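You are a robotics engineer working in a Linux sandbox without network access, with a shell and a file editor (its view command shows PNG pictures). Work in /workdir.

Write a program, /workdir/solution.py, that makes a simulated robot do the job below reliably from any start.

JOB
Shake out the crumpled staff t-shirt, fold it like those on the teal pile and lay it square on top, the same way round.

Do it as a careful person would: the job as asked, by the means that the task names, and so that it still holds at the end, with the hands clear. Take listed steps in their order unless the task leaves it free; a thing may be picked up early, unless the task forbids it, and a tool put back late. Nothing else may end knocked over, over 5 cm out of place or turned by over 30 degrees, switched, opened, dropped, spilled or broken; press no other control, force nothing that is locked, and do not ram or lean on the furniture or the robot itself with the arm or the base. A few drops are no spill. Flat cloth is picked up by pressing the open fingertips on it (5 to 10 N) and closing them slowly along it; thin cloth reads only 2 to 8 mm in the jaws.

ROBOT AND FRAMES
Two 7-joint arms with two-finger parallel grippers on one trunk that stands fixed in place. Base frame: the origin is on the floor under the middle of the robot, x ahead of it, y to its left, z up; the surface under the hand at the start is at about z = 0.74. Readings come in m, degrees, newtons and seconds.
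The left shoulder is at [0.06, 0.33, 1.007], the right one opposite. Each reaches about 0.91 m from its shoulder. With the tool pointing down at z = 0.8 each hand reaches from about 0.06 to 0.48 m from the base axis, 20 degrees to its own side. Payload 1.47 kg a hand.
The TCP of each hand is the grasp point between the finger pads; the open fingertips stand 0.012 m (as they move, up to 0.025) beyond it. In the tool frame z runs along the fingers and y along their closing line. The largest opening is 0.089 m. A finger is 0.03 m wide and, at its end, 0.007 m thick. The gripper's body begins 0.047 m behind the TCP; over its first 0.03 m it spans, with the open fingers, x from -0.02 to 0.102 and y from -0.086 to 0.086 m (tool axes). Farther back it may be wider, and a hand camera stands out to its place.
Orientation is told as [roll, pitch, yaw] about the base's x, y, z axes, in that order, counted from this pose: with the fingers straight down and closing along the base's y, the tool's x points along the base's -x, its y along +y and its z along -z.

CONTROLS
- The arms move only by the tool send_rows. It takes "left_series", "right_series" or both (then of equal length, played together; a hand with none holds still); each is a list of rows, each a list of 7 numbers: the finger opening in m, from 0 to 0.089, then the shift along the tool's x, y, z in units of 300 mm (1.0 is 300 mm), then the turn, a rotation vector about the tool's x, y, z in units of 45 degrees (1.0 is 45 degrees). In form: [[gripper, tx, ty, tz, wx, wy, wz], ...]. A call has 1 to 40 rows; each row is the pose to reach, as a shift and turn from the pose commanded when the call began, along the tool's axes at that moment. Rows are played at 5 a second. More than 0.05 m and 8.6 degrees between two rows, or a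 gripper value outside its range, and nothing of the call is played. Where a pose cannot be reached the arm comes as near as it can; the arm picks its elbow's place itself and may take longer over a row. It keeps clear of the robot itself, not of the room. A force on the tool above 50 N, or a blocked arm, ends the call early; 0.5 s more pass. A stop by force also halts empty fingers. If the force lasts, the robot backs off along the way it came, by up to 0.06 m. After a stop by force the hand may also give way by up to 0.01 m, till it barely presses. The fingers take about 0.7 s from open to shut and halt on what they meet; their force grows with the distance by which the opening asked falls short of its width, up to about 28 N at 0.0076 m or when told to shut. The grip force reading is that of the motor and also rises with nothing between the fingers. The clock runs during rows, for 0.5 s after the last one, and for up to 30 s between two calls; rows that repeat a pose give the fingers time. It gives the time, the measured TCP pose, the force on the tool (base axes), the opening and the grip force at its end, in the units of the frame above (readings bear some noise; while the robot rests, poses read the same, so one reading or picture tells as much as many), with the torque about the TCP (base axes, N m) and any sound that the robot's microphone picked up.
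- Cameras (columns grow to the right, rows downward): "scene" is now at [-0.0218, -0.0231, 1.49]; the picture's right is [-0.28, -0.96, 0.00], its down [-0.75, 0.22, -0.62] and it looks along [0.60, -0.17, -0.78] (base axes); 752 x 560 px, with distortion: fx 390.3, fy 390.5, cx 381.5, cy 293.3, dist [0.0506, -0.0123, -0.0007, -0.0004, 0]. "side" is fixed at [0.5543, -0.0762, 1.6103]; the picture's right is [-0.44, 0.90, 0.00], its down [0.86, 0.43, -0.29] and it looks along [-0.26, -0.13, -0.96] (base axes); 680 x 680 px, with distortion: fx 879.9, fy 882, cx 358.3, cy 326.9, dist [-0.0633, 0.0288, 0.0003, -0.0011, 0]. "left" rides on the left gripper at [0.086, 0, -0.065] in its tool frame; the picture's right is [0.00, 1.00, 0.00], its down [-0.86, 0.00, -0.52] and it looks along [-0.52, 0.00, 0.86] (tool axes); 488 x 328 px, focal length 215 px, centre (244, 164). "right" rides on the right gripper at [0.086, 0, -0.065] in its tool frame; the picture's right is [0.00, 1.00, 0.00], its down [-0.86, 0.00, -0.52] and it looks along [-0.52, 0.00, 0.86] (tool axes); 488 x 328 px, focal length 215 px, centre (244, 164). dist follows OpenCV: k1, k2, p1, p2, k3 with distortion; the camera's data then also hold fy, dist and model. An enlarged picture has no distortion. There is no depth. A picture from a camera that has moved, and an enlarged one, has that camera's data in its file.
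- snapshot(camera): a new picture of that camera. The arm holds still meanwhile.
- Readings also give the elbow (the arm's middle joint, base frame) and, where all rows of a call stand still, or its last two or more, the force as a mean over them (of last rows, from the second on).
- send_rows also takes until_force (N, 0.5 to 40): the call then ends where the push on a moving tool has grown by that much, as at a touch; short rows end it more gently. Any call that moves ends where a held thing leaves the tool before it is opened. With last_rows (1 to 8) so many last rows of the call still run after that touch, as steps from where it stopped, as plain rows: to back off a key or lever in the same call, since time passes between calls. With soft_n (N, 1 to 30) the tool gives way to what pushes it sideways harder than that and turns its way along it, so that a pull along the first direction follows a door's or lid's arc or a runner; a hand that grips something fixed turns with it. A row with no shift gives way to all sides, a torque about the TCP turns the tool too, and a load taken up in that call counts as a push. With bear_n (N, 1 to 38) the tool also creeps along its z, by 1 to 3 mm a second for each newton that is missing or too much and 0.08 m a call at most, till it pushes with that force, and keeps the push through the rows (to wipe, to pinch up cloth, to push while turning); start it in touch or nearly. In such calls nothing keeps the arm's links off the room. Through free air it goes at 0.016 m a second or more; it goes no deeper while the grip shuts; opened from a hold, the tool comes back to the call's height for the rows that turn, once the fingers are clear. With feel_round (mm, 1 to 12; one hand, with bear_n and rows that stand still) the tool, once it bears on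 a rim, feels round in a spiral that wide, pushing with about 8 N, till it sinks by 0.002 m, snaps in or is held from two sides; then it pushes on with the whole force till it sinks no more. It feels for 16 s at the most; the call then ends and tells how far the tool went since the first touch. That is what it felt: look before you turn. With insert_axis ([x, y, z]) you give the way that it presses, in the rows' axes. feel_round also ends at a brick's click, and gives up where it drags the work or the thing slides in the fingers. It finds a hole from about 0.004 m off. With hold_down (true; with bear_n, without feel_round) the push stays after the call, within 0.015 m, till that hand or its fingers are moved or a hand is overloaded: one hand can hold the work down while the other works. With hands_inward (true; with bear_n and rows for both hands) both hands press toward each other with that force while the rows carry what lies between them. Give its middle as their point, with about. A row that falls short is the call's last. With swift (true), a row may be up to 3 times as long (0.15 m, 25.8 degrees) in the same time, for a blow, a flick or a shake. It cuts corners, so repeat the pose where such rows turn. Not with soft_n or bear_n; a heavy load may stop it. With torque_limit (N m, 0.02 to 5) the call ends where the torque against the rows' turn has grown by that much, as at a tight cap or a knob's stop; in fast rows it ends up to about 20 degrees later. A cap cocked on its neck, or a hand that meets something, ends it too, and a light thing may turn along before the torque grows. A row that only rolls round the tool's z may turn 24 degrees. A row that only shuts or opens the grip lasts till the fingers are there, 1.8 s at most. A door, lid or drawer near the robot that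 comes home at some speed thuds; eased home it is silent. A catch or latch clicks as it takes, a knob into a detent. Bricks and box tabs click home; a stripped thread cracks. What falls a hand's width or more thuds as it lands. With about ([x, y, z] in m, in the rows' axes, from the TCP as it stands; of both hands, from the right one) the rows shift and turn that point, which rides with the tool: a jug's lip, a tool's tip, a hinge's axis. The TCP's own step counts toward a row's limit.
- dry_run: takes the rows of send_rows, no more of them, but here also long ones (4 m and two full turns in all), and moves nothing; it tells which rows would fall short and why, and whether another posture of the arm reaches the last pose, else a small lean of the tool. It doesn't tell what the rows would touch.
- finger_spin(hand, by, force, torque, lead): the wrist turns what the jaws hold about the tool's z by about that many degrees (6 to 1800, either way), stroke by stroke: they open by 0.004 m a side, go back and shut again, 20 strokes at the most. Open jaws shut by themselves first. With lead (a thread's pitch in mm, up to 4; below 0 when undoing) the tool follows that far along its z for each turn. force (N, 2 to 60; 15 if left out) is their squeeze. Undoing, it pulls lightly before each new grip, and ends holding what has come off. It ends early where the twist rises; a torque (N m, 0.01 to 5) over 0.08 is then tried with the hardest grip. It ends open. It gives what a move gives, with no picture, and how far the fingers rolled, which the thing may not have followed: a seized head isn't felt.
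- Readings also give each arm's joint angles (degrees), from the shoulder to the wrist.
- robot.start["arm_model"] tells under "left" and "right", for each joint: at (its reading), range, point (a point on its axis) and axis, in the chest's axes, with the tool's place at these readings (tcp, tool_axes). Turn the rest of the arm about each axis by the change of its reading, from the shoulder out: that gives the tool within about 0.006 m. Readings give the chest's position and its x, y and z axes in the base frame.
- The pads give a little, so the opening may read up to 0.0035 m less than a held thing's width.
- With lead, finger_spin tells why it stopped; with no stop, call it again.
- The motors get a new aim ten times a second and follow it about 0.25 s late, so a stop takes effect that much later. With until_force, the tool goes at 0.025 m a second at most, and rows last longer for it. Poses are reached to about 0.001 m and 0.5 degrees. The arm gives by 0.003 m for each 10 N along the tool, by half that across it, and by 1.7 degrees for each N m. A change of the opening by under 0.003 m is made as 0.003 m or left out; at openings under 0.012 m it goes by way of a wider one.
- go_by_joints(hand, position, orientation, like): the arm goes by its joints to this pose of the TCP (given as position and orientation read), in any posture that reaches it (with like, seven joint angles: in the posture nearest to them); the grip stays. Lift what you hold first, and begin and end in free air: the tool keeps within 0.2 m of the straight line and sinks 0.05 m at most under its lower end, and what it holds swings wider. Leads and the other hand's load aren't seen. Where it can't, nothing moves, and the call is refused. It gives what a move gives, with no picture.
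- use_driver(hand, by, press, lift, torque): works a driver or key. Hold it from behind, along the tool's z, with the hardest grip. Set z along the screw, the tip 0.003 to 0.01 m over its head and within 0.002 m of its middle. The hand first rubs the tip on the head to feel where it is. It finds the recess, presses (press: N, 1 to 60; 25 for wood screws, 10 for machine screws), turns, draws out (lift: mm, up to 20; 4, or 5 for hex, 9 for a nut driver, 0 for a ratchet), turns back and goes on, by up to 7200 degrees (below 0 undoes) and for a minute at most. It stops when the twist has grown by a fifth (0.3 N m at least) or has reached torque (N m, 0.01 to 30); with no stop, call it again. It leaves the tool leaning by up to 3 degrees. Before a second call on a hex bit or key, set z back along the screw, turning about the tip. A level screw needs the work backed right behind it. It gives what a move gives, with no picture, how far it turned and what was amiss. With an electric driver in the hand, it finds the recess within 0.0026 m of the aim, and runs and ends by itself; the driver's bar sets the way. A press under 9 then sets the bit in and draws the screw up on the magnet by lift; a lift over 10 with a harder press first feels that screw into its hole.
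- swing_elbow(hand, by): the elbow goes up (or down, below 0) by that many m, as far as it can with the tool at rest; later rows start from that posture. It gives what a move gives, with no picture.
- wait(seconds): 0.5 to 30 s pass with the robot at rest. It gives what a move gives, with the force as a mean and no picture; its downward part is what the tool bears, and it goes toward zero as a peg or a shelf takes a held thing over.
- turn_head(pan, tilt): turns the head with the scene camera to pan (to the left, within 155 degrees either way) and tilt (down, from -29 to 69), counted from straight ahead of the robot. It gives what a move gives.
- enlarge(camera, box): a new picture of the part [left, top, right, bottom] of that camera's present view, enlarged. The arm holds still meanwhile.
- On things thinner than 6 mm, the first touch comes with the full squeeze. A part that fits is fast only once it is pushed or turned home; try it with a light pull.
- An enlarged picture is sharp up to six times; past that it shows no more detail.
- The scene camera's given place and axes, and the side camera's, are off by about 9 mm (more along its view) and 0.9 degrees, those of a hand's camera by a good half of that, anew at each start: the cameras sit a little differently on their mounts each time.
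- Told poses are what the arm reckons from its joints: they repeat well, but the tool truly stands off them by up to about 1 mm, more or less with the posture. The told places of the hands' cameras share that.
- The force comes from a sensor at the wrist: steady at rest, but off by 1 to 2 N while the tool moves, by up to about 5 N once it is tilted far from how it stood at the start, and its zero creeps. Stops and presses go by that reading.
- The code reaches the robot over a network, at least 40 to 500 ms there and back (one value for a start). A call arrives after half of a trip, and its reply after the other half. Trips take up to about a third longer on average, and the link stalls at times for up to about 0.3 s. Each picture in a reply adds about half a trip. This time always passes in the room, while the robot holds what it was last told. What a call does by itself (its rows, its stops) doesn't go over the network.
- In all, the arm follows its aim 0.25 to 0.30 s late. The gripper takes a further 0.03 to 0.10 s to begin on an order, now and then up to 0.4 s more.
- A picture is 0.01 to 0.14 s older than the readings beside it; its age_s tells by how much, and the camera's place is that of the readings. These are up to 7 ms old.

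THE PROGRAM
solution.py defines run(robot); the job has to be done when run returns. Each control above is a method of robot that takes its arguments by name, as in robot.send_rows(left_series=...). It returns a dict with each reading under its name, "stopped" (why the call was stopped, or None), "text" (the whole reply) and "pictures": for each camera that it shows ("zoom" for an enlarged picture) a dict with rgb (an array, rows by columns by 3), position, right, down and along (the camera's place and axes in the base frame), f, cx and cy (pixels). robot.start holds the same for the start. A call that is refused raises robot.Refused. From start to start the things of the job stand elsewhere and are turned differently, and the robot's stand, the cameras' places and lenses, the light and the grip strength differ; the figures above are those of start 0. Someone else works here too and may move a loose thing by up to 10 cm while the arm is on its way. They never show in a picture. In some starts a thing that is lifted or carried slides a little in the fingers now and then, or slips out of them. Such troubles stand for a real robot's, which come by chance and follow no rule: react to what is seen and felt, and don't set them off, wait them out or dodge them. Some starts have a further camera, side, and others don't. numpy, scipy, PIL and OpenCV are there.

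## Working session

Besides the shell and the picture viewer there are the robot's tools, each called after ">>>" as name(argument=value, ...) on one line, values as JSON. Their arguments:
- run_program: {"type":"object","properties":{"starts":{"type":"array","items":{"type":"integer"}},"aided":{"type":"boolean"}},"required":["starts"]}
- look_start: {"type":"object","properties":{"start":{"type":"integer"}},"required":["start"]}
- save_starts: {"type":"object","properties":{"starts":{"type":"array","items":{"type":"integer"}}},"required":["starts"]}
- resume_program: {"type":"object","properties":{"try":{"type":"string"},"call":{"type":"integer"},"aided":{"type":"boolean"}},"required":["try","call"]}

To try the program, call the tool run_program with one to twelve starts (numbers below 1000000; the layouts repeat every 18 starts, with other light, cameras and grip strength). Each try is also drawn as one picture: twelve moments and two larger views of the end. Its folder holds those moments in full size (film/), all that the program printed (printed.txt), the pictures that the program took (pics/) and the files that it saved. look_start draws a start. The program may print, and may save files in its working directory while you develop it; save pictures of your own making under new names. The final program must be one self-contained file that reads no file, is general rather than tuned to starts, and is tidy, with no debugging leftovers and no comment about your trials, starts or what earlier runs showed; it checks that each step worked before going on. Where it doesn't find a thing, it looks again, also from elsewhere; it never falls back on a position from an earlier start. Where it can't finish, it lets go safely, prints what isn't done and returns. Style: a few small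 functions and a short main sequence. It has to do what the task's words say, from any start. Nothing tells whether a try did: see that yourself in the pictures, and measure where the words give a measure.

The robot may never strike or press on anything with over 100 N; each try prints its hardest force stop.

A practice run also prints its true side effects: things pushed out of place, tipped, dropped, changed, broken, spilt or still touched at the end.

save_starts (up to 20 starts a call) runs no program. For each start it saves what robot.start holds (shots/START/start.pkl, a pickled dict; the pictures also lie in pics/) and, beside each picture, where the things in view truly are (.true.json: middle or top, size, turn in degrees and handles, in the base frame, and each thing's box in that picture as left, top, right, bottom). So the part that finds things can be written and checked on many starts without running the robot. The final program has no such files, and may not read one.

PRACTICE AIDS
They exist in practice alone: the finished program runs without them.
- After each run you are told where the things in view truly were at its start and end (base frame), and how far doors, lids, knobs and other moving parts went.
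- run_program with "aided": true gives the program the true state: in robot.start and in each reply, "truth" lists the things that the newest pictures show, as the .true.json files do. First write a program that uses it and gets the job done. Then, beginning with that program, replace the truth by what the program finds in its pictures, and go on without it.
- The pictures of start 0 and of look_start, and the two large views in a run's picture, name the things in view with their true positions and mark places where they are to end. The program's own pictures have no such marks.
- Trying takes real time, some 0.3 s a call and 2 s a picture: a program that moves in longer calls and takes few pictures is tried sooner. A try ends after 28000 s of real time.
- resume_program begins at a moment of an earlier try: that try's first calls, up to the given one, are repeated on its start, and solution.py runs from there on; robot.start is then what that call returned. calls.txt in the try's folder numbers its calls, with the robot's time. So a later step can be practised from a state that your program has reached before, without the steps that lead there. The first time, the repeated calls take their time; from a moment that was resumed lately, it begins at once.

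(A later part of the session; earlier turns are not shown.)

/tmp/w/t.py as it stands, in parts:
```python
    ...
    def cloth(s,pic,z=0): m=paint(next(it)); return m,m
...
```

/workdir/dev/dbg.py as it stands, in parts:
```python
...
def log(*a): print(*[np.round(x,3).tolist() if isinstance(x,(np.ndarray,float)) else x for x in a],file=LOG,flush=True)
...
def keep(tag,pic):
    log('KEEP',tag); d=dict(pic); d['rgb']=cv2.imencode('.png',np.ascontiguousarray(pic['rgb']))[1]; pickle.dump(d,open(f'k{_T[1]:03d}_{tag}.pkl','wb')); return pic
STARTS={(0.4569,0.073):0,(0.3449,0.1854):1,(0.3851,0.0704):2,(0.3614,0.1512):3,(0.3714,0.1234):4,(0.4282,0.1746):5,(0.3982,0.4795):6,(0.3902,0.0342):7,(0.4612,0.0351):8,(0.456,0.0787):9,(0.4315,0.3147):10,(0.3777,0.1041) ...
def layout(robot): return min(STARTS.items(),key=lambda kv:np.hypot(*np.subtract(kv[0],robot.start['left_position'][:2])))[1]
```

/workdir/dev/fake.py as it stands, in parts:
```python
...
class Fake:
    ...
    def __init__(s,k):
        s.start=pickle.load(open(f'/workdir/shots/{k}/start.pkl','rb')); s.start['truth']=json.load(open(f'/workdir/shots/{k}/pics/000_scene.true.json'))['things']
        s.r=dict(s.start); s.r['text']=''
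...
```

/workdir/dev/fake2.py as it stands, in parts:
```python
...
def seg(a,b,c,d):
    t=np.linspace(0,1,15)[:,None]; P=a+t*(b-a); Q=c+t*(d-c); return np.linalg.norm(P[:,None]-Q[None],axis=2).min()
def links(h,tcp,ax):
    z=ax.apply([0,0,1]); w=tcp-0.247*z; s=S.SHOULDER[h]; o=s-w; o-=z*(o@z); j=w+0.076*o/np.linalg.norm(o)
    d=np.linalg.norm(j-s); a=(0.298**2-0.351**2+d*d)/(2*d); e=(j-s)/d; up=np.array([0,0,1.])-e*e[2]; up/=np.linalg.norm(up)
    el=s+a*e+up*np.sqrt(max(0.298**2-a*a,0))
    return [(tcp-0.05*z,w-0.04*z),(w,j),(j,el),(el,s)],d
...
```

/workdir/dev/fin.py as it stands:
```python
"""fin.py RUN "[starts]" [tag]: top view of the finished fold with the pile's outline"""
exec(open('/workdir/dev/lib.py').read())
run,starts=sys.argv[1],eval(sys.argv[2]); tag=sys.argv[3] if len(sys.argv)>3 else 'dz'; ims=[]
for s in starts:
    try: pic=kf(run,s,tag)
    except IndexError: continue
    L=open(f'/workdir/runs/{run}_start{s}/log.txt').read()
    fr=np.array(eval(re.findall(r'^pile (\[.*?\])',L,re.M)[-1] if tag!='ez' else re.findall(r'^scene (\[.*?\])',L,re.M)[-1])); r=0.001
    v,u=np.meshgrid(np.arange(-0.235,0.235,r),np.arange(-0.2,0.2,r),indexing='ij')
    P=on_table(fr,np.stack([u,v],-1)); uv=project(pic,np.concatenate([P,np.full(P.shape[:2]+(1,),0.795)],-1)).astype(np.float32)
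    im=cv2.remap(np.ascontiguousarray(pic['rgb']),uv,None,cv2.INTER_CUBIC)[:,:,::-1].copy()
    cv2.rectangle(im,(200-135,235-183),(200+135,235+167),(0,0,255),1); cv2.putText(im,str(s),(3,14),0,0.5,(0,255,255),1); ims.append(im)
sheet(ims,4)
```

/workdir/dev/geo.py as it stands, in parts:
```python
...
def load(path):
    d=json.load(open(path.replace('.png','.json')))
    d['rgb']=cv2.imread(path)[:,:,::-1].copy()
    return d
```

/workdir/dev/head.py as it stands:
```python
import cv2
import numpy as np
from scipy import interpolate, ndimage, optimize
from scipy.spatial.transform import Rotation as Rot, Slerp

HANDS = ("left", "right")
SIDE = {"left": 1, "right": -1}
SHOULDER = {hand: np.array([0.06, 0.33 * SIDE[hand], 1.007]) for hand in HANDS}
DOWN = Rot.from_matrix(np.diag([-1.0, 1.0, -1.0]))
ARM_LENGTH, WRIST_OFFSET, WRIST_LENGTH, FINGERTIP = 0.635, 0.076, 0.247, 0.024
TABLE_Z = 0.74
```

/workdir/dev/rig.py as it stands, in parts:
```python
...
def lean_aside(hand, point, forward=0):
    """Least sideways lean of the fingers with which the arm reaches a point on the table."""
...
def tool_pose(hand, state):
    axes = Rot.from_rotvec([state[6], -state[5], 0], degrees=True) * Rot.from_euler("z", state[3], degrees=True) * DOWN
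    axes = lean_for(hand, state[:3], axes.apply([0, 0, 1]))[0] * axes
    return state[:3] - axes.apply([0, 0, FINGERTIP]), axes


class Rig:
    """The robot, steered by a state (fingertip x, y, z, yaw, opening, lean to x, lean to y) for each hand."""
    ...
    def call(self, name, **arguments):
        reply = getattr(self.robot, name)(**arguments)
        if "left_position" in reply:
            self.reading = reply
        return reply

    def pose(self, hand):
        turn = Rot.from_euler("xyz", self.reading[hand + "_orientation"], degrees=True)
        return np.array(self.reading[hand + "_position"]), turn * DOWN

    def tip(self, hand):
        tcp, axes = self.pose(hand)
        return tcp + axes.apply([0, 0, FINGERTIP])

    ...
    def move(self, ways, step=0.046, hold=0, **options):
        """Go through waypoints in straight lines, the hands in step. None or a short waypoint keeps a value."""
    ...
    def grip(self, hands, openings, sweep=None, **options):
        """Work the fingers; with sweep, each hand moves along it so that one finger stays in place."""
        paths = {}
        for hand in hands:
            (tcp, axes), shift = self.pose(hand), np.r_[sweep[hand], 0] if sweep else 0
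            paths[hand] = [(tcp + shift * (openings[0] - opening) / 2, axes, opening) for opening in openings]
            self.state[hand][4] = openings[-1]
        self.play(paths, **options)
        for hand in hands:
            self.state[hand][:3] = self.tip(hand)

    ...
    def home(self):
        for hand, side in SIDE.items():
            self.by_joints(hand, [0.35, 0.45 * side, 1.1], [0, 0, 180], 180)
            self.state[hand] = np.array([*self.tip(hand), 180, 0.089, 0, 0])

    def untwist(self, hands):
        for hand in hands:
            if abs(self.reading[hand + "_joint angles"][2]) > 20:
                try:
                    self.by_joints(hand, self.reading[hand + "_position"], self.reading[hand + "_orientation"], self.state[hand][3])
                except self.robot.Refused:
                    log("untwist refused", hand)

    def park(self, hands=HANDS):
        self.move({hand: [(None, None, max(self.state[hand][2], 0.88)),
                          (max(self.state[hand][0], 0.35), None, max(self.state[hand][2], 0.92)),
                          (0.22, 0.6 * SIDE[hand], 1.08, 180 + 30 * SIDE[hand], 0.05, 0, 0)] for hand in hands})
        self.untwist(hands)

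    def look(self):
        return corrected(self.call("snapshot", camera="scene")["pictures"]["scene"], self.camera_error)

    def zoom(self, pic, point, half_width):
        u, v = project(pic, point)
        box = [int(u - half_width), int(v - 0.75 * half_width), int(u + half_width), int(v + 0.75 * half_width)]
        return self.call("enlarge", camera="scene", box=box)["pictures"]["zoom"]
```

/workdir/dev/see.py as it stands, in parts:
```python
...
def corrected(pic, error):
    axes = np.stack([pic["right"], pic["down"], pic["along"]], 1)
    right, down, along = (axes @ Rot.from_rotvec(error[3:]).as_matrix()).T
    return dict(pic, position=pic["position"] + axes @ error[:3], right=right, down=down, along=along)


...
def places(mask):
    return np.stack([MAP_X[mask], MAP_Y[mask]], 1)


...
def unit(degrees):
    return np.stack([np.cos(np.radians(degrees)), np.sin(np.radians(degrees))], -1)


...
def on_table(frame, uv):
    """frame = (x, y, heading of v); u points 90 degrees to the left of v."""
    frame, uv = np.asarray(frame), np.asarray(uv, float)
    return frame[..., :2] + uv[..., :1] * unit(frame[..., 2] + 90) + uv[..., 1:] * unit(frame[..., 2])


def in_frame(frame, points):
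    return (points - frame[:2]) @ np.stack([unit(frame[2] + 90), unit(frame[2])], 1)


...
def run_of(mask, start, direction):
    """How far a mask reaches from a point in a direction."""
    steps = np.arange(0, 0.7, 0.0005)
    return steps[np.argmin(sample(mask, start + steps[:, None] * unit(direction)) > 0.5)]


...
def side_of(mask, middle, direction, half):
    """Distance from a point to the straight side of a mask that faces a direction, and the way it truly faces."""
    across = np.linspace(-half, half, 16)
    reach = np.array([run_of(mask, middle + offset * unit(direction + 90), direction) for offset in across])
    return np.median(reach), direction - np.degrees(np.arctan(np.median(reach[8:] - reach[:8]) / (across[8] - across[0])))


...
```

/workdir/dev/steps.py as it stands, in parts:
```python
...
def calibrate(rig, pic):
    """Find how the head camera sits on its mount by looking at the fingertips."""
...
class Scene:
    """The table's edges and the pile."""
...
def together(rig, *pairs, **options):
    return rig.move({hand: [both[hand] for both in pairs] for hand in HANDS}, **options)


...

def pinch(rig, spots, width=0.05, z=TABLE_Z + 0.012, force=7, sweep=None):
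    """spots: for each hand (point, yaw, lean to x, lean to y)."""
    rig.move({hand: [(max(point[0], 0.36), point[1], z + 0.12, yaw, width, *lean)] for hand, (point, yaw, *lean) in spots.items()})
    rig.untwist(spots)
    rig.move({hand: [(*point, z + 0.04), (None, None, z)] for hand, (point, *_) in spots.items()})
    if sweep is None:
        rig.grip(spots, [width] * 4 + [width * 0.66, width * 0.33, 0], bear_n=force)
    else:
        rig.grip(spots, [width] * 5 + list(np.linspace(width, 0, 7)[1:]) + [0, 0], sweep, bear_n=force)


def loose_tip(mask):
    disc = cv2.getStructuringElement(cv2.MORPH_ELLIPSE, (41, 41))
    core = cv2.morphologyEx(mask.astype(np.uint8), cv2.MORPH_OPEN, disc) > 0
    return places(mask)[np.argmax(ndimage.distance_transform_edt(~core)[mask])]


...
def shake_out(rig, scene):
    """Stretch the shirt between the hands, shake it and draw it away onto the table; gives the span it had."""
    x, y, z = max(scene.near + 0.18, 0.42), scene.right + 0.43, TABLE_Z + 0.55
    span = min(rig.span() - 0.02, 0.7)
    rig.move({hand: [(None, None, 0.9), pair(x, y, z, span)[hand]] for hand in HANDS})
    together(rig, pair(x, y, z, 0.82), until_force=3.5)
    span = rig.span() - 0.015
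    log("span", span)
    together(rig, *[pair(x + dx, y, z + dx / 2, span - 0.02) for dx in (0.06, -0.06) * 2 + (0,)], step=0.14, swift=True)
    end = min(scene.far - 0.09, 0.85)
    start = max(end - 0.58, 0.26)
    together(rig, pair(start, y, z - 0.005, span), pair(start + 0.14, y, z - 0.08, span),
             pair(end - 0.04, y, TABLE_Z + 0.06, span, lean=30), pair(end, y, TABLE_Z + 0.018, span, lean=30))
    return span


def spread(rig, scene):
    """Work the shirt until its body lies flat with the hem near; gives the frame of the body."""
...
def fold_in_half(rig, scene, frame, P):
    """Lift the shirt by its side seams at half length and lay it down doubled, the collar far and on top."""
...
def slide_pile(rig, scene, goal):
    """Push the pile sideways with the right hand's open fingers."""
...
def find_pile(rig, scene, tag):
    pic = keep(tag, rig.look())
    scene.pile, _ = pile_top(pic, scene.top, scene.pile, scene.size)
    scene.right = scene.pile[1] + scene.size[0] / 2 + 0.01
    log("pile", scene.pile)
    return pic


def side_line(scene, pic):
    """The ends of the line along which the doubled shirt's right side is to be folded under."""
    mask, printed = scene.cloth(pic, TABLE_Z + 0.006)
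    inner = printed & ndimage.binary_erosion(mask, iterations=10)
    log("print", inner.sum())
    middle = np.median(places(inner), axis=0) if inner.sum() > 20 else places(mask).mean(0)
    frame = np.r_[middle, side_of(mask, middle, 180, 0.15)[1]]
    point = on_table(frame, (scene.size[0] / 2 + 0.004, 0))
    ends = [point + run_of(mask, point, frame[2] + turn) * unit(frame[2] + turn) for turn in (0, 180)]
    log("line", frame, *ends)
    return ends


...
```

View /workdir/dev/m.png

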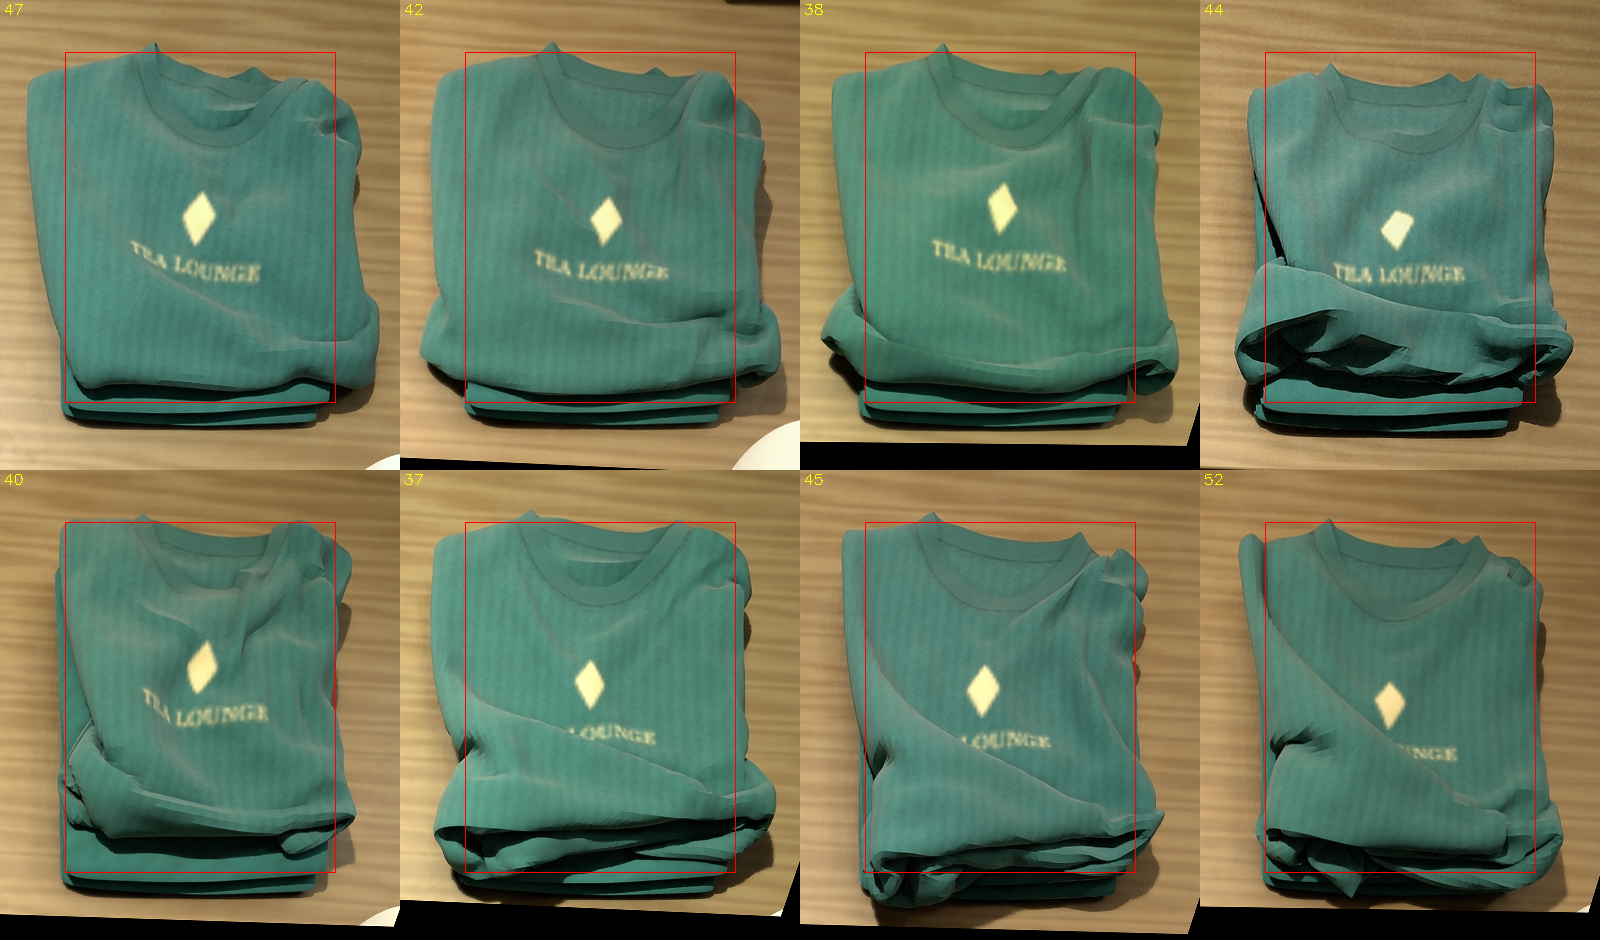

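View /workdir/runs/011_start47/film.png

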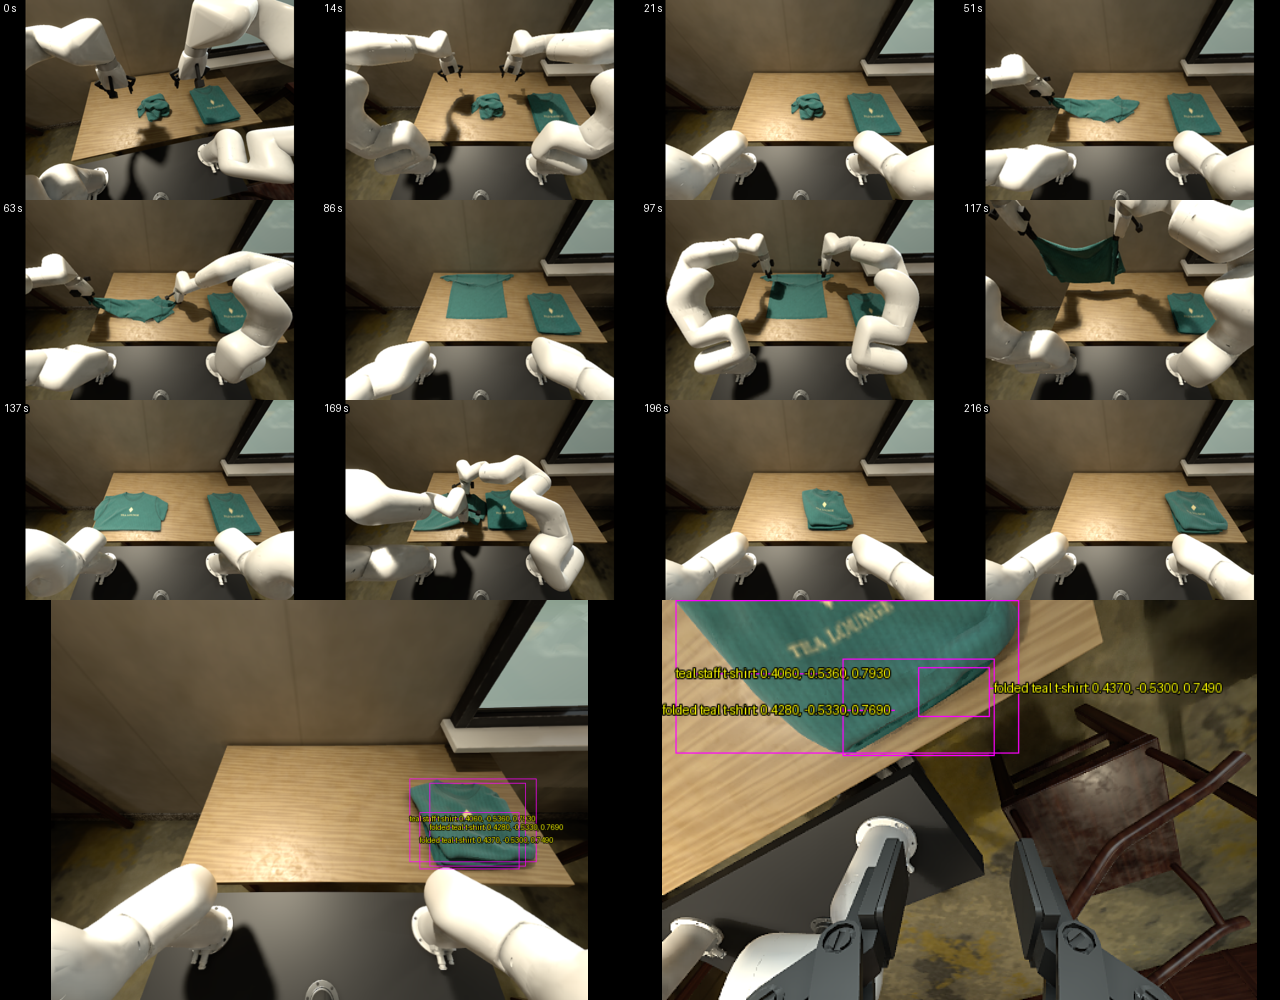

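```bash
cd /workdir
for s in 39 49 41 37; do echo "== $s"; sed -n '/^span/,/^half t\|Traceback/p' runs/011_start$s/log.txt | grep -v "go_by\|KEEP" | cut -c1-175 | sed -n '8,26p'; done; python3 dev/kv.py 011 "[39,49,41,37]" rope,diag,lay,exc "res=0.0026,w=1.0"
```

```text
== 39
33 send_rows 90.0 r56 | l [0.849, 0.469, 0.759] F[0.1, -0.2, 0.1] o0.0072 | r [0.531, -0.055, 0.872] F[0.1, 0.1, 0.1] o0.0504 
35 send_rows 93.7 r19 | l [0.849, 0.468, 0.759] F[0.0, -0.1, 0.0] o0.0072 | r [0.532, -0.054, 0.753] F[-0.1, 0.5, 0.6] o0.0504 
36 send_rows 101.5 r125 | l [0.849, 0.468, 0.759] F[-0.2, 0.1, -0.4] o0.0072 | r [0.534, -0.054, 0.743] F[-0.2, -0.5, 7.7] o0.0068 
37 send_rows 106.3 r70 | l [0.428, 0.391, 1.29] F[0.2, 0.3, -0.9] o0.0072 | r [0.43, -0.2, 1.287] F[0.3, 0.1, -0.2] o0.0068 
38 send_rows 109.1 r37 | l [0.428, 0.432, 1.29] F[-0.1, -2.8, -0.7] o0.0081 | r [0.427, -0.243, 1.29] F[0.4, 2.9, -0.4] o0.0072 stopped in row 2 (left hand): the force on the 
span 0.66
39 send_rows 111.6 r40 | l [0.427, 0.415, 1.289] F[0.4, -0.7, -1.4] o0.0072 | r [0.428, -0.225, 1.29] F[0.2, 2.0, -0.5] o0.0068 
40 send_rows 116.9 r74 | l [0.852, 0.426, 0.762] F[0.3, -1.0, 0.4] o0.0075 | r [0.851, -0.232, 0.763] F[0.3, -0.2, 2.7] o0.0068 
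41 send_rows 118.9 r21 | l [0.852, 0.427, 0.762] F[0.1, 0.8, -0.2] o0.0595 | r [0.851, -0.234, 0.76] F[0.6, -1.3, 1.4] o0.0601 
42 send_rows 123.9 r11 | l [0.22, 0.599, 1.081] F[0.1, 0.8, -0.2] o0.0504 | r [0.22, -0.601, 1.078] F[0.1, 0.1, 0.4] o0.0508 
45 snapshot 127.4 r1 | l [0.221, 0.6, 1.082] F[0.4, 0.2, -0.2] o0.0504 | r [0.222, -0.602, 1.077] F[-0.1, 0.4, 0.5] o0.0508 
   TRUE [[0.445, 0.309, 0.742], [0.44, -0.147, 0.745], [0.881, -0.225, 0.75], [0.888, 0.423, 0.763]] [0.744, 0.104, 0.746] 0.67 0.781
hem [1.13, 0.062, 178.346] 0.003 0.402
46 send_rows 133.1 r7 | l [0.775, 0.291, 0.874] F[0.1, 0.6, -0.4] o0.0416 | r [0.762, -0.147, 0.875] F[-0.5, -0.5, 0.3] o0.0387 
49 send_rows 139.7 r9 | l [0.777, 0.293, 0.754] F[0.2, 0.7, -0.6] o0.0416 | r [0.763, -0.147, 0.753] F[0.5, -0.1, 0.1] o0.0387 
50 send_rows 147.3 r99 | l [0.779, 0.293, 0.744] F[0.0, 0.5, 6.6] o0.0052 | r [0.765, -0.146, 0.743] F[-1.8, 0.1, 6.9] o0.0 
Traceback (most recent call last):
== 49
34 send_rows 96.5 r54 | l [0.848, 0.479, 0.757] F[-0.1, -0.7, -0.5] o0.0043 | r [0.51, -0.0, 0.872] F[0.2, -0.4, 0.4] o0.0513 
36 send_rows 100.0 r20 | l [0.848, 0.48, 0.757] F[0.0, -0.7, -0.6] o0.0043 | r [0.511, -0.002, 0.751] F[-0.2, -0.2, -0.2] o0.0513 
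37 send_rows 107.7 r132 | l [0.848, 0.479, 0.757] F[0.0, -0.6, -0.7] o0.0043 | r [0.513, -0.001, 0.745] F[1.0, -1.4, 7.2] o0.0075 
38 send_rows 112.0 r57 | l [0.48, 0.377, 1.291] F[0.6, -1.0, -0.8] o0.0043 | r [0.483, -0.191, 1.286] F[0.5, 0.1, -0.5] o0.0072 
39 send_rows 115.0 r30 | l [0.479, 0.422, 1.29] F[0.2, -3.7, -1.0] o0.0049 | r [0.477, -0.237, 1.289] F[0.2, 2.8, -0.5] o0.0081 stopped in row 2 (right hand): the force on the
span 0.644
40 send_rows 117.6 r35 | l [0.478, 0.405, 1.29] F[0.0, -1.9, -0.9] o0.0043 | r [0.479, -0.219, 1.29] F[0.2, 1.4, -0.8] o0.0072 
41 send_rows 123.2 r70 | l [0.85, 0.413, 0.761] F[-0.3, -2.6, 0.4] o0.0049 | r [0.851, -0.228, 0.762] F[0.4, 1.3, 0.8] o0.0072 
42 send_rows 124.5 r15 | l [0.85, 0.414, 0.758] F[0.5, -0.7, -0.4] o0.06 | r [0.85, -0.229, 0.759] F[0.6, -0.4, 0.5] o0.0597 
43 send_rows 130.3 r13 | l [0.221, 0.6, 1.081] F[0.6, -0.7, -0.3] o0.0513 | r [0.22, -0.599, 1.079] F[0.6, -0.1, -0.1] o0.0505 
46 snapshot 134.8 r1 | l [0.22, 0.6, 1.082] F[0.7, -0.5, 0.0] o0.0513 | r [0.219, -0.599, 1.079] F[0.4, -0.4, 0.0] o0.0505 
   TRUE [[0.476, 0.305, 0.742], [0.449, -0.134, 0.75], [0.86, -0.229, 0.757], [0.928, 0.407, 0.754]] [0.741, 0.115, 0.746] 0.65 0.781
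hem [1.143, 0.056, 177.301] 0.006 0.395
47 send_rows 140.3 r7 | l [0.794, 0.293, 0.871] F[0.1, -0.9, 0.0] o0.0391 | r [0.773, -0.147, 0.871] F[0.0, 0.0, 0.0] o0.0415 
50 send_rows 145.7 r11 | l [0.794, 0.292, 0.753] F[0.6, -0.6, -0.5] o0.0391 | r [0.775, -0.145, 0.753] F[0.0, -0.2, 0.1] o0.0415 
51 send_rows 153.2 r92 | l [0.798, 0.292, 0.744] F[-0.7, -0.6, 6.8] o0.0035 | r [0.778, -0.145, 0.744] F[0.0, -0.2, 6.9] o0.0043 
52 send_rows 155.1 r66 | l [0.793, 0.294, 0.826] F[0.4, -0.6, -0.2] o0.0 | r [0.773, -0.147, 0.827] F[0.5, 0.5, -0.2] o0.0041 stopped in row 3 (left hand): the held thing left
Traceback (most recent call last):
== 41
34 send_rows 93.3 r76 | l [0.801, 0.517, 0.758] F[-0.2, 0.1, -0.3] o0.0073 | r [0.527, -0.002, 0.874] F[-0.2, -0.2, 0.0] o0.0504 
36 send_rows 97.4 r18 | l [0.8, 0.517, 0.758] F[0.2, -0.2, 0.2] o0.0073 | r [0.529, 0.0, 0.752] F[0.1, -0.2, 0.2] o0.0507 
37 send_rows 105.0 r135 | l [0.8, 0.517, 0.758] F[0.1, 0.0, 0.2] o0.0073 | r [0.531, 0.0, 0.744] F[0.0, -1.9, 7.4] o0.0073 
38 send_rows 109.2 r62 | l [0.421, 0.431, 1.291] F[0.3, -0.5, -0.7] o0.0068 | r [0.422, -0.137, 1.286] F[0.0, 0.6, -1.0] o0.006 
39 send_rows 112.6 r34 | l [0.42, 0.484, 1.29] F[0.1, -3.2, -0.7] o0.0081 | r [0.419, -0.192, 1.29] F[-0.3, 2.6, -0.8] o0.0068 stopped in row 2 (left hand): the force on the t
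span 0.661
40 send_rows 115.1 r31 | l [0.42, 0.466, 1.29] F[-0.1, -1.5, -0.4] o0.0073 | r [0.421, -0.175, 1.29] F[-0.2, 1.0, -0.5] o0.006 
41 send_rows 121.1 r72 | l [0.802, 0.477, 0.759] F[0.0, -1.3, -0.1] o0.0075 | r [0.802, -0.181, 0.758] F[-0.4, 1.2, 0.1] o0.0065 
42 send_rows 123.2 r28 | l [0.802, 0.476, 0.757] F[0.4, 0.3, 0.2] o0.0601 | r [0.802, -0.181, 0.758] F[-0.1, -0.1, 0.2] o0.0595 
43 send_rows 128.8 r22 | l [0.221, 0.601, 1.081] F[0.2, 0.6, 0.2] o0.0512 | r [0.22, -0.6, 1.078] F[-0.2, -0.3, 0.3] o0.0504 
46 snapshot 133.4 r1 | l [0.221, 0.601, 1.081] F[0.3, 0.2, 0.0] o0.0507 | r [0.219, -0.6, 1.079] F[-0.1, -0.4, 0.2] o0.0504 
   TRUE [[0.435, 0.365, 0.742], [0.386, -0.1, 0.742], [0.829, -0.177, 0.76], [0.855, 0.475, 0.758]] [0.704, 0.157, 0.746] 0.65 0.781
hem [1.098, 0.083, 175.148] 0.004 0.396
47 send_rows 138.9 r6 | l [0.757, 0.329, 0.873] F[0.2, 0.2, 0.2] o0.0393 | r [0.721, -0.106, 0.872] F[0.0, -0.3, -0.3] o0.0416 
50 send_rows 144.2 r9 | l [0.759, 0.333, 0.752] F[0.4, 0.1, 0.2] o0.0393 | r [0.72, -0.107, 0.751] F[0.0, -0.2, 0.0] o0.0385 
51 send_rows 151.9 r89 | l [0.762, 0.332, 0.745] F[-0.7, 0.0, 7.0] o0.0029 | r [0.722, -0.106, 0.743] F[0.6, 0.1, 5.9] o0.0036 
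52 send_rows 156.0 r62 | l [0.623, 0.479, 1.184] F[0.1, 0.1, -0.4] o0.0023 | r [0.62, 0.035, 1.184] F[-0.2, -0.1, -0.6] o0.0023 
53 send_rows 158.8 r32 | l [0.62, 0.472, 1.191] F[0.2, 0.0, -0.9] o0.0023 | r [0.62, 0.038, 1.19] F[-0.3, -0.2, -0.7] o0.0023 
54 send_rows 162.2 r29 | l [0.78, 0.477, 1.13] F[-0.1, 0.2, -0.5] o0.0023 | r [0.78, 0.034, 1.13] F[-0.3, -0.1, -0.6] o0.0023 
== 37
34 send_rows 96.3 r70 | l [0.806, 0.5, 0.758] F[-0.3, -1.2, 2.4] o0.0043 | r [0.519, -0.087, 0.872] F[-0.2, 0.2, -0.4] o0.0508 
36 send_rows 100.0 r22 | l [0.806, 0.499, 0.758] F[-0.2, -1.2, 2.4] o0.0043 | r [0.517, -0.087, 0.752] F[-0.2, -0.2, 0.1] o0.0508 
37 send_rows 103.2 r50 | l [0.806, 0.499, 0.758] F[-0.1, -1.3, 2.5] o0.0043 | r [0.52, -0.086, 0.743] F[0.3, 1.0, 6.9] o0.004 
38 send_rows 107.4 r61 | l [0.42, 0.463, 1.289] F[0.0, -0.7, -0.6] o0.0043 | r [0.421, -0.17, 1.287] F[-0.4, 1.2, -0.9] o0.004 
39 send_rows 110.2 r28 | l [0.421, 0.492, 1.29] F[0.1, -3.5, -0.6] o0.005 | r [0.42, -0.205, 1.289] F[-0.3, 3.9, -1.3] o0.004 stopped in row 2 (right hand): the force on the t
span 0.681
40 send_rows 112.8 r31 | l [0.421, 0.475, 1.291] F[0.0, -1.9, -1.3] o0.0043 | r [0.42, -0.188, 1.291] F[-0.4, 2.1, -1.2] o0.004 
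41 send_rows 118.1 r58 | l [0.803, 0.482, 0.758] F[-0.6, -1.7, 2.8] o0.005 | r [0.805, -0.195, 0.759] F[-0.2, 2.1, -0.1] o0.004 
42 send_rows 120.4 r27 | l [0.803, 0.482, 0.758] F[-0.1, 0.2, 0.0] o0.0601 | r [0.805, -0.196, 0.757] F[0.1, 0.0, -0.4] o0.0597 
43 send_rows 125.5 r26 | l [0.218, 0.597, 1.078] F[-0.1, -0.2, 0.4] o0.0512 | r [0.22, -0.599, 1.081] F[-0.2, -0.1, -0.2] o0.0505 
45 snapshot 127.4 r1 | l [0.218, 0.598, 1.078] F[0.1, -0.1, 0.0] o0.0512 | r [0.22, -0.599, 1.081] F[0.0, 0.2, -0.3] o0.0505 
   TRUE [[0.38, 0.397, 0.742], [0.372, -0.081, 0.747], [0.825, -0.208, 0.75], [0.78, 0.479, 0.751]] [0.704, 0.144, 0.746] 0.72 0.78
hem [1.058, 0.125, 177.344] 0.004 0.42
46 send_rows 133.1 r6 | l [0.708, 0.362, 0.872] F[0.1, -0.2, 0.2] o0.0393 | r [0.688, -0.078, 0.872] F[0.1, 0.0, -0.3] o0.0413 
48 send_rows 136.7 r6 | l [0.708, 0.362, 0.752] F[0.0, -0.1, -0.4] o0.0393 | r [0.687, -0.078, 0.751] F[-0.1, 0.4, -0.7] o0.0413 
49 send_rows 144.6 r82 | l [0.71, 0.362, 0.743] F[-0.6, -0.1, 7.5] o0.0033 | r [0.689, -0.076, 0.743] F[-0.5, -0.1, 6.8] o0.0033 
50 send_rows 148.0 r45 | l [0.62, 0.478, 1.185] F[-0.1, -0.6, -0.2] o0.0026 | r [0.621, 0.035, 1.184] F[-0.3, 0.5, -0.8] o0.0033 
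51 send_rows 150.1 r24 | l [0.62, 0.472, 1.189] F[-0.1, -0.4, -0.7] o0.0026 | r [0.62, 0.039, 1.19] F[-0.1, 0.4, -0.9] o0.0033 
52 send_rows 155.7 r64 | l [0.273, 0.474, 0.756] F[0.7, -0.2, 0.9] o0.0026 | r [0.271, 0.035, 0.756] F[0.4, 0.4, 0.1] o0.0026 
```

View /workdir/dev/m.png

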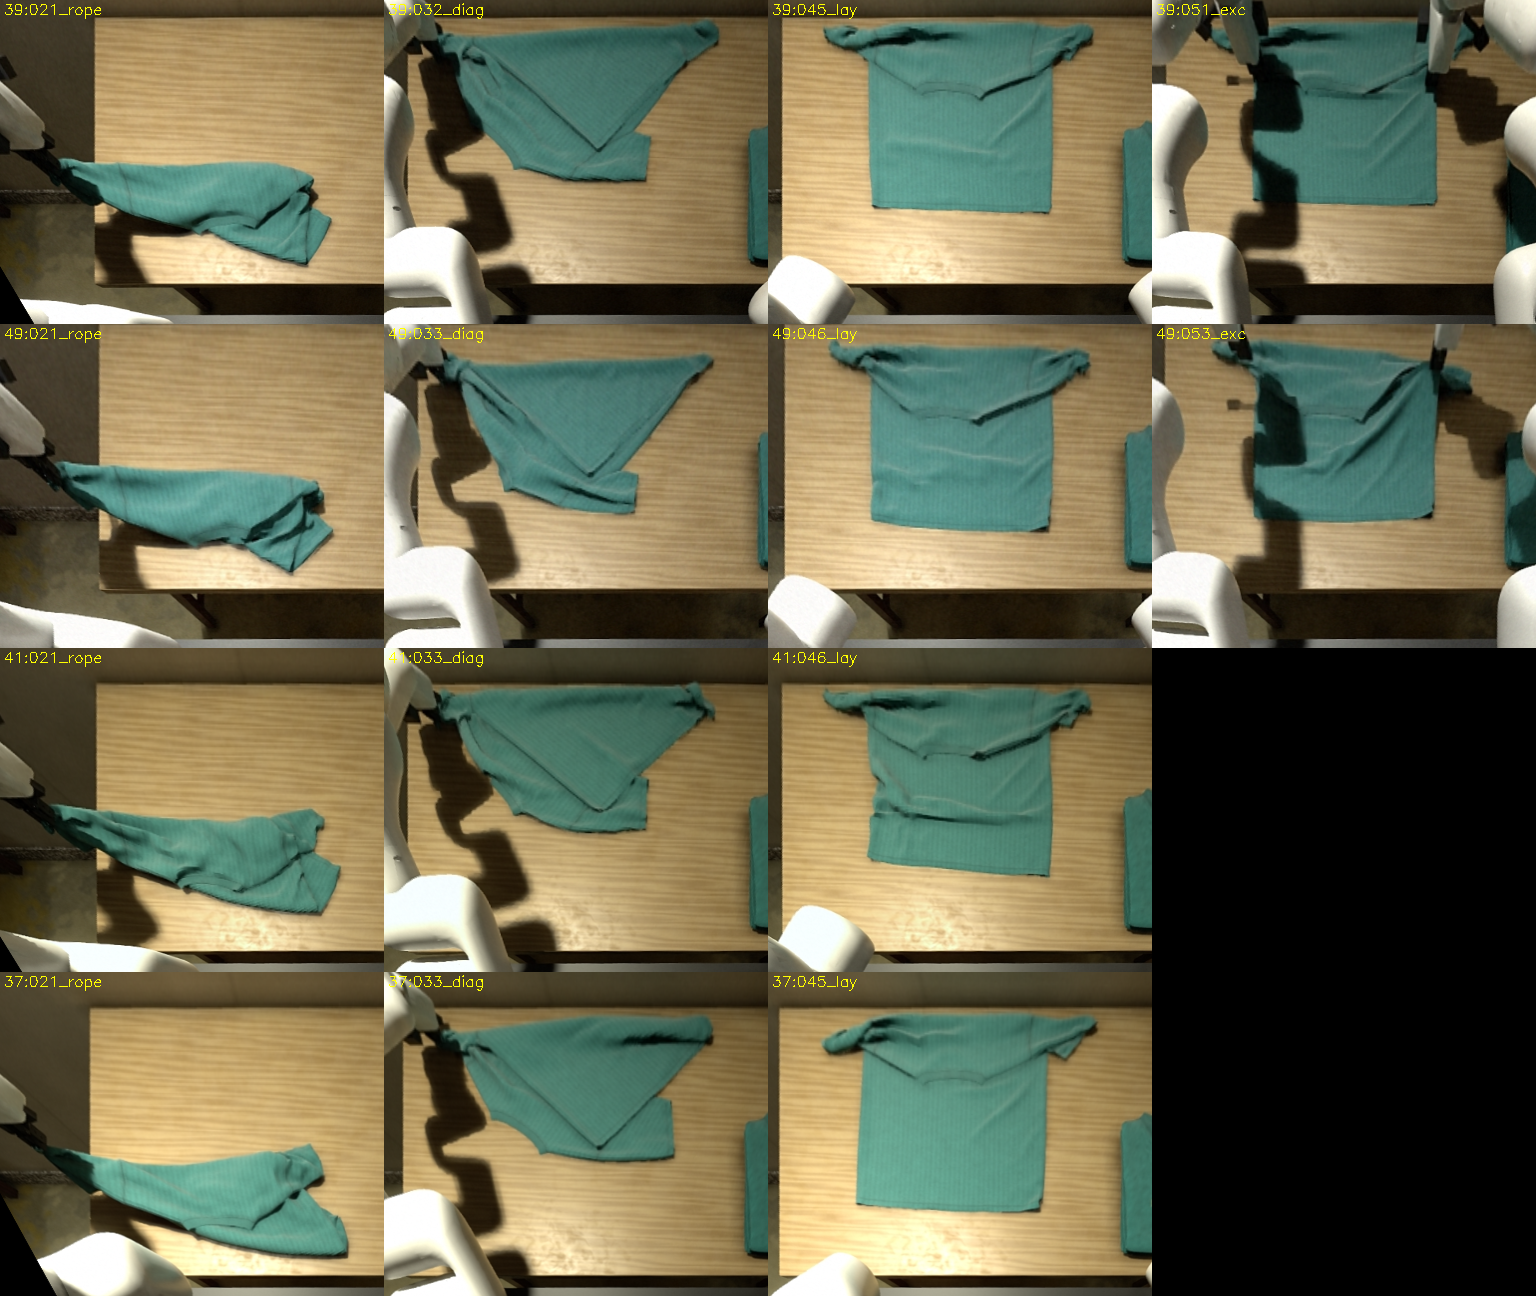

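```bash
cd /workdir && python3 - <<'E'
import json
H={}
for k in range(18):
    t=json.load(open(f'shots/{k}/pics/000_scene.true.json'))['things']
    c=[x for x in t if 'staff' in x['name']]
    if not c:
        import glob
        for f in glob.glob(f'shots/{k}/pics/*.true.json'):
            c+= [x for x in json.load(open(f))['things'] if 'staff' in x['name']]
    H[tuple(c[0]['centre'][:2])]=k
print(H)
s=open('dev/dbg.py').read()
s=s[:s.index('STARTS=')]+f"HEAPS={H}\n"+'''def layout(robot):
    c=[x for x in robot.start['truth'] if 'staff' in x['name']][0]['centre'][:2]
    return min(HEAPS.items(),key=lambda kv:np.hypot(*np.subtract(kv[0],c)))[1]
'''
open('dev/dbg.py','w').write(s)

s=open('dev/steps.py').read()
s=s.replace("end = min(scene.far - 0.09, 0.85)","end = max(scene.near + 0.45, 0.8)")
a=s.index("def side_line")
s=s[:a]+'''def side_line(scene, pic, P):
    """The ends of the line along which the doubled shirt's right side is to be folded under."""
    mask, printed = scene.cloth(pic, TABLE_Z + 0.006)
    inner = printed & ndimage.binary_erosion(mask, iterations=10)
    log("print", inner.sum())
    middle = np.median(places(inner), axis=0) if inner.sum() > 20 else places(mask).mean(0)
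    frame = np.r_[middle, side_of(mask, middle, 180, 0.15)[1]]
    ends = []
    for u, turn in zip(P["u"], (0, 180)):
        point = on_table(frame, (u, 0))
        ends.append(point + run_of(mask, point, frame[2] + turn) * unit(frame[2] + turn))
    log("line", frame, *ends)
    return ends, frame[2] - 180


def fold_sides(rig, scene, ends, along, P):
    """Hang the doubled shirt from that line and drape it on the pile so that both sides come to lie under the middle."""
    inward = unit(along)
    near, far = ends[0] + P["inset"] * inward, ends[1] - (P["bite"] - P["w"] / 2) * inward
    aside = lean_aside("right", far)
    log("aside", aside)
    yaw = P["yaw"]
    pinch(rig, {"left": (near, yaw + along, 0, 0), "right": (far, 270 + along, 0, aside)}, {"left": P["wn"], "right": P["w"]},
          TABLE_Z + 0.016, P["f"], {"left": P["sweep"] * inward, "right": -inward})
    span, inset = (rig.tip("right") - rig.tip("left"))[:2] @ inward + P["pull"], (rig.tip("left")[:2] - ends[0]) @ inward
    rig.move({hand: [(None, None, TABLE_Z + 0.06)] for hand in HANDS}, step=0.025)
    keep("up", rig.look())
    v = scene.size[1] / 2 - inset

    def at(u, height, left, right):
        return {"left": (*on_table(scene.pile, (u, v)), scene.top + height, scene.pile[2] - 180 + yaw, None, 0, -left),
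                "right": (*on_table(scene.pile, (u + P["u"][1] - P["u"][0], v - span)), scene.top + height, scene.pile[2] + 90, None, 0, right)}
    u = in_frame(scene.pile, near)[0]
    together(rig, at(u - 0.08, 0.25, 15, 25), at(u, 0.52, 30, 30))
    if P["shakes2"]:
        together(rig, *[at(u + du, 0.52 - du / 2, 30, 30) for du in (0.04, -0.04) * 2 + (0,)], step=0.1, swift=True, hold=3)
    pic = keep("hang2", rig.look())
    land = P["land"]
    together(rig, at(land + 0.12, 0.49, 55, 60), step=0.035, hold=3)
    together(rig, at(land, 0.376, 40, 45), at(land - 0.135, 0.25, 25, 30), at(P["end"] - 0.05, 0.07, 20, 15),
             at(P["end"], 0.025, P["ll"], 10), step=0.025)
    keep("down", rig.look())
    rig.grip(HANDS, [0.03])
    rig.move({hand: [(None, None, scene.top + 0.1), (None, scene.pile[1] + 0.1 + 0.1 * SIDE[hand], 1.0)] for hand in HANDS})
    rig.park()
'''
a=s.index("def pinch("); b=s.index("def loose_tip")
s=s[:a]+'''def pinch(rig, spots, width=0.05, z=TABLE_Z + 0.012, force=7, sweep=None):
    """spots: for each hand (point, yaw, lean to x, lean to y)."""
    width = width if isinstance(width, dict) else dict.fromkeys(spots, width)
    rig.move({hand: [(max(point[0], 0.36), point[1], z + 0.12, yaw, width[hand], *lean)] for hand, (point, yaw, *lean) in spots.items()})
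    rig.untwist(spots)
    rig.move({hand: [(*point, z + 0.04), (None, None, z)] for hand, (point, *_) in spots.items()})
    shares = np.array([1] * 4 + [0.66, 0.33, 0] if sweep is None else [1] * 4 + list(np.linspace(1, 0, 7)) + [0, 0])
    rig.grip(spots, {hand: shares * width[hand] for hand in spots}, sweep, bear_n=force)


'''+s[b:]
open('dev/steps.py','w').write(s)
s=open('dev/rig.py').read()
s=s.replace('''        paths = {}
        for hand in hands:
            (tcp, axes), shift = self.pose(hand), np.r_[sweep[hand], 0] if sweep else 0
''','''        paths, each = {}, openings
        for hand in hands:
            openings = each[hand] if isinstance(each, dict) else each
            (tcp, axes), shift = self.pose(hand), np.r_[sweep[hand], 0] if sweep else 0
''')
open('dev/rig.py','w').write(s)
E
cat > dev/e8.py <<'E'
def run(robot):
    g=Rig(robot); k=layout(robot); L=[4,11,6,16,2,9,8,12,5,1,3,13]; i=L.index(k)
    N=[(180,.015,.04,0),(180,.015,.03,0),(180,.008,.05,0),(90,.002,.035,1),(180,.022,.04,0),(180,.015,.055,0),(180,.015,.04,0),(180,.012,.04,0),(135,.012,.04,0),(90,.008,.04,0),(180,.015,.04,0),(180,.01,.035,0)][i]
    P=dict(zip(('yaw','inset','wn','sweep'),N),mid=(0.355,0.35,0.355,0.345)[i%4],still=1,step=(.035,.08)[i//2%2],shakes2=i%2,land=(-0.005,-0.02,0.01)[i%3],pull=(0.003,0.008)[i//3%2],
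           bite=(.045,.04,.045,.035)[i%4],f=7,u=(0.132,0.122),end=0.112,ll=12)
    P['w']=P['bite']+0.015
    log(k,P)
    try:
        g.home(); g.call('turn_head',pan=0,tilt=56); calibrate(g,g.look()); g.park()
        sc=Scene(g)
        fr=spread(g,sc); fold_in_half(g,sc,fr,P); keep('half',g.look())
        slide_pile(g,sc,sc.work); pic=find_pile(g,sc,'pushed')
        fold_sides(g,sc,*side_line(sc,pic,P),P)
        pic=keep('done',g.look()); keep('dz',corrected(g.zoom(pic,[*sc.pile[:2],sc.top],115),g.camera_error))
    except Exception as e:
        log(traceback.format_exc()); print('EXC',repr(e)[:150]); keep('exc',g.look())
E
dev/mk.sh dev/head.py dev/see.py dev/rig.py dev/steps.py dev/dbg.py dev/e8.py;  cd /tmp/w && python3 t.py; grep -L '"staff' /dev/null; for s in 40 47 42 52 38 45 44 48 41 37 39 49; do grep -c staff /workdir/runs/011_start$s/pics/000_*.true.json 2>/dev/null; done | head -3
```

```text
{(0.521, -0.181): 0, (0.449, 0.064): 1, (0.503, -0.037): 2, (0.511, -0.049): 3, (0.467, 0.002): 4, (0.495, 0.028): 5, (0.416, 0.263): 6, (0.506, -0.197): 7, (0.634, -0.169): 8, (0.536, -0.155): 9, (0.464, 0.168): 10, (0.472, -0.066): 11, (0.654, -0.165): 12, (0.557, -0.032): 13, (0.562, -0.162): 14, (0.597, -0.154): 15, (0.493, 0.122): 16, (0.632, -0.175): 17}
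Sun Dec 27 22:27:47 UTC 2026
5 142.7 {('base', 'take'): 0.004, ('base', 'fold_in_half'): 0.001, ('base', 'fold_sides'): 0.006, ('arms', 'fold_sides'): -0.027} ['aside 6.0\n']
6 138.7 {('base', 'take'): 0.003, ('base', 'fold_in_half'): 0.001, ('base', 'fold_sides'): 0.006, ('arms', 'fold_sides'): -0.024} ['aside 6.0\n']
16 145.0 {('base', 'fold_in_half'): 0.001, ('base', 'fold_sides'): 0.006, ('arms', 'fold_sides'): -0.026} ['aside 6.0\n']
3 142.7 {('base', 'take'): 0.008, ('base', 'fold_in_half'): 0.003, ('base', 'fold_sides'): 0.004, ('arms', 'fold_sides'): -0.036} ['aside 0.0\n']
2 143.3 {('base', 'take'): 0.005, ('base', 'fold_in_half'): 0.003, ('base', 'fold_sides'): 0.004, ('arms', 'fold_sides'): -0.037} ['aside 0.0\n']
13 145.2 {('base', 'fold_in_half'): 0.004, ('base', 'fold_sides'): 0.004, ('arms', 'fold_sides'): -0.048} ['aside 3.0\n']
9 146.0 {('base', 'fold_in_half'): 0.004, ('base', 'fold_sides'): 0.006, ('arms', 'fold_sides'): -0.048} ['aside 3.0\n']
8 143.7 {('arms', 'fold_sides'): -0.046} ['aside 15.0\n']
12 145.2 {('arms', 'fold_sides'): -0.037} ['aside 39.0\n']
/dev/null
```

```bash
cd /tmp/w && cat > c.py <<'E'
exec(open('/workdir/dev/fake2.py').read())
for xn,cy in((.255,-.18),(.30,-.2),(.35,-.215),(.405,-.25)):
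  for u,h in((.112,.025),(.06,.07),(-.14,.25),(0,.376),(.115,.49)):
    out=[]
    for l,r in((10,10),(10,30),(10,45),(20,30),(20,45),(30,10),(30,30),(40,45),(55,60)):
        a=S.tool_pose('left',np.array([xn,cy-u,.779+h,180,0,0,-l])); b=S.tool_pose('right',np.array([xn+.28,cy-u+.01,.779+h,270,0,0,r]))
        A,d=links('left',*a); B,e=links('right',*b)
        out.append('%5.2f'%min(seg(*p,*q) for p in A for q in B)+'/%2.0f'%np.degrees(np.arccos(-a[1].apply([0,0,1])[2])))
    print(xn,u,h,*out)
E
python3 c.py
```

```text
0.255 0.112 0.025  0.13/10  0.16/10  0.16/10  0.21/20  0.21/20  0.23/30  0.24/30  0.25/40  0.27/55
0.255 0.06 0.07  0.14/10  0.17/10  0.20/10  0.23/20  0.23/20  0.24/30  0.25/30  0.26/40  0.27/55
0.255 -0.14 0.25  0.21/10  0.25/10  0.28/10  0.28/20  0.29/20  0.27/30  0.29/30  0.29/40  0.30/55
0.255 0 0.376  0.14/10  0.18/10  0.20/10  0.20/20  0.22/20  0.18/30  0.22/30  0.24/40  0.26/55
0.255 0.115 0.49  0.11/41  0.14/41  0.15/41  0.14/42  0.15/42  0.12/42  0.14/42  0.16/43  0.18/55
0.3 0.112 0.025  0.12/10  0.15/10  0.17/10  0.20/20  0.21/20  0.22/30  0.25/30  0.27/40  0.29/55
0.3 0.06 0.07  0.12/10  0.16/10  0.19/10  0.22/20  0.24/20  0.22/30  0.26/30  0.28/40  0.29/55
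0.3 -0.14 0.25  0.19/10  0.24/10  0.26/10  0.27/20  0.29/20  0.25/30  0.29/30  0.29/40  0.30/55
0.3 0 0.376  0.14/15  0.18/15  0.20/15  0.19/20  0.20/20  0.17/30  0.20/30  0.23/40  0.26/55
0.3 0.115 0.49  0.11/47  0.14/47  0.15/47  0.14/47  0.16/47  0.12/48  0.14/48  0.16/49  0.18/55
0.35 0.112 0.025  0.10/10  0.14/10  0.16/10  0.19/20  0.21/20  0.20/30  0.24/30  0.29/40  0.30/55
0.35 0.06 0.07  0.11/10  0.15/10  0.18/10  0.20/20  0.23/20  0.21/30  0.25/30  0.29/40  0.30/55
0.35 -0.14 0.25  0.18/10  0.23/10  0.25/10  0.26/20  0.28/20  0.24/30  0.28/30  0.29/40  0.30/55
0.35 0 0.376  0.14/21  0.18/21  0.19/21  0.18/22  0.20/22  0.17/30  0.20/30  0.22/40  0.25/55
0.35 0.115 0.49  0.12/52  0.14/52  0.16/52  0.15/53  0.16/53  0.12/54  0.15/54  0.17/55  0.19/57
0.405 0.112 0.025  0.10/15  0.14/15  0.16/15  0.17/20  0.19/20  0.18/30  0.22/30  0.26/40  0.28/55
0.405 0.06 0.07  0.09/10  0.13/10  0.16/10  0.18/20  0.21/20  0.19/30  0.23/30  0.27/40  0.29/55
0.405 -0.14 0.25  0.16/10  0.21/10  0.23/10  0.23/20  0.26/20  0.22/30  0.25/30  0.28/40  0.30/55
0.405 0 0.376  0.14/30  0.18/30  0.19/30  0.18/31  0.20/31  0.15/33  0.19/33  0.21/40  0.24/55
0.405 0.115 0.49  0.11/64  0.14/64  0.16/64  0.15/65  0.16/65  0.12/66  0.15/66  0.17/67  0.19/70
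```

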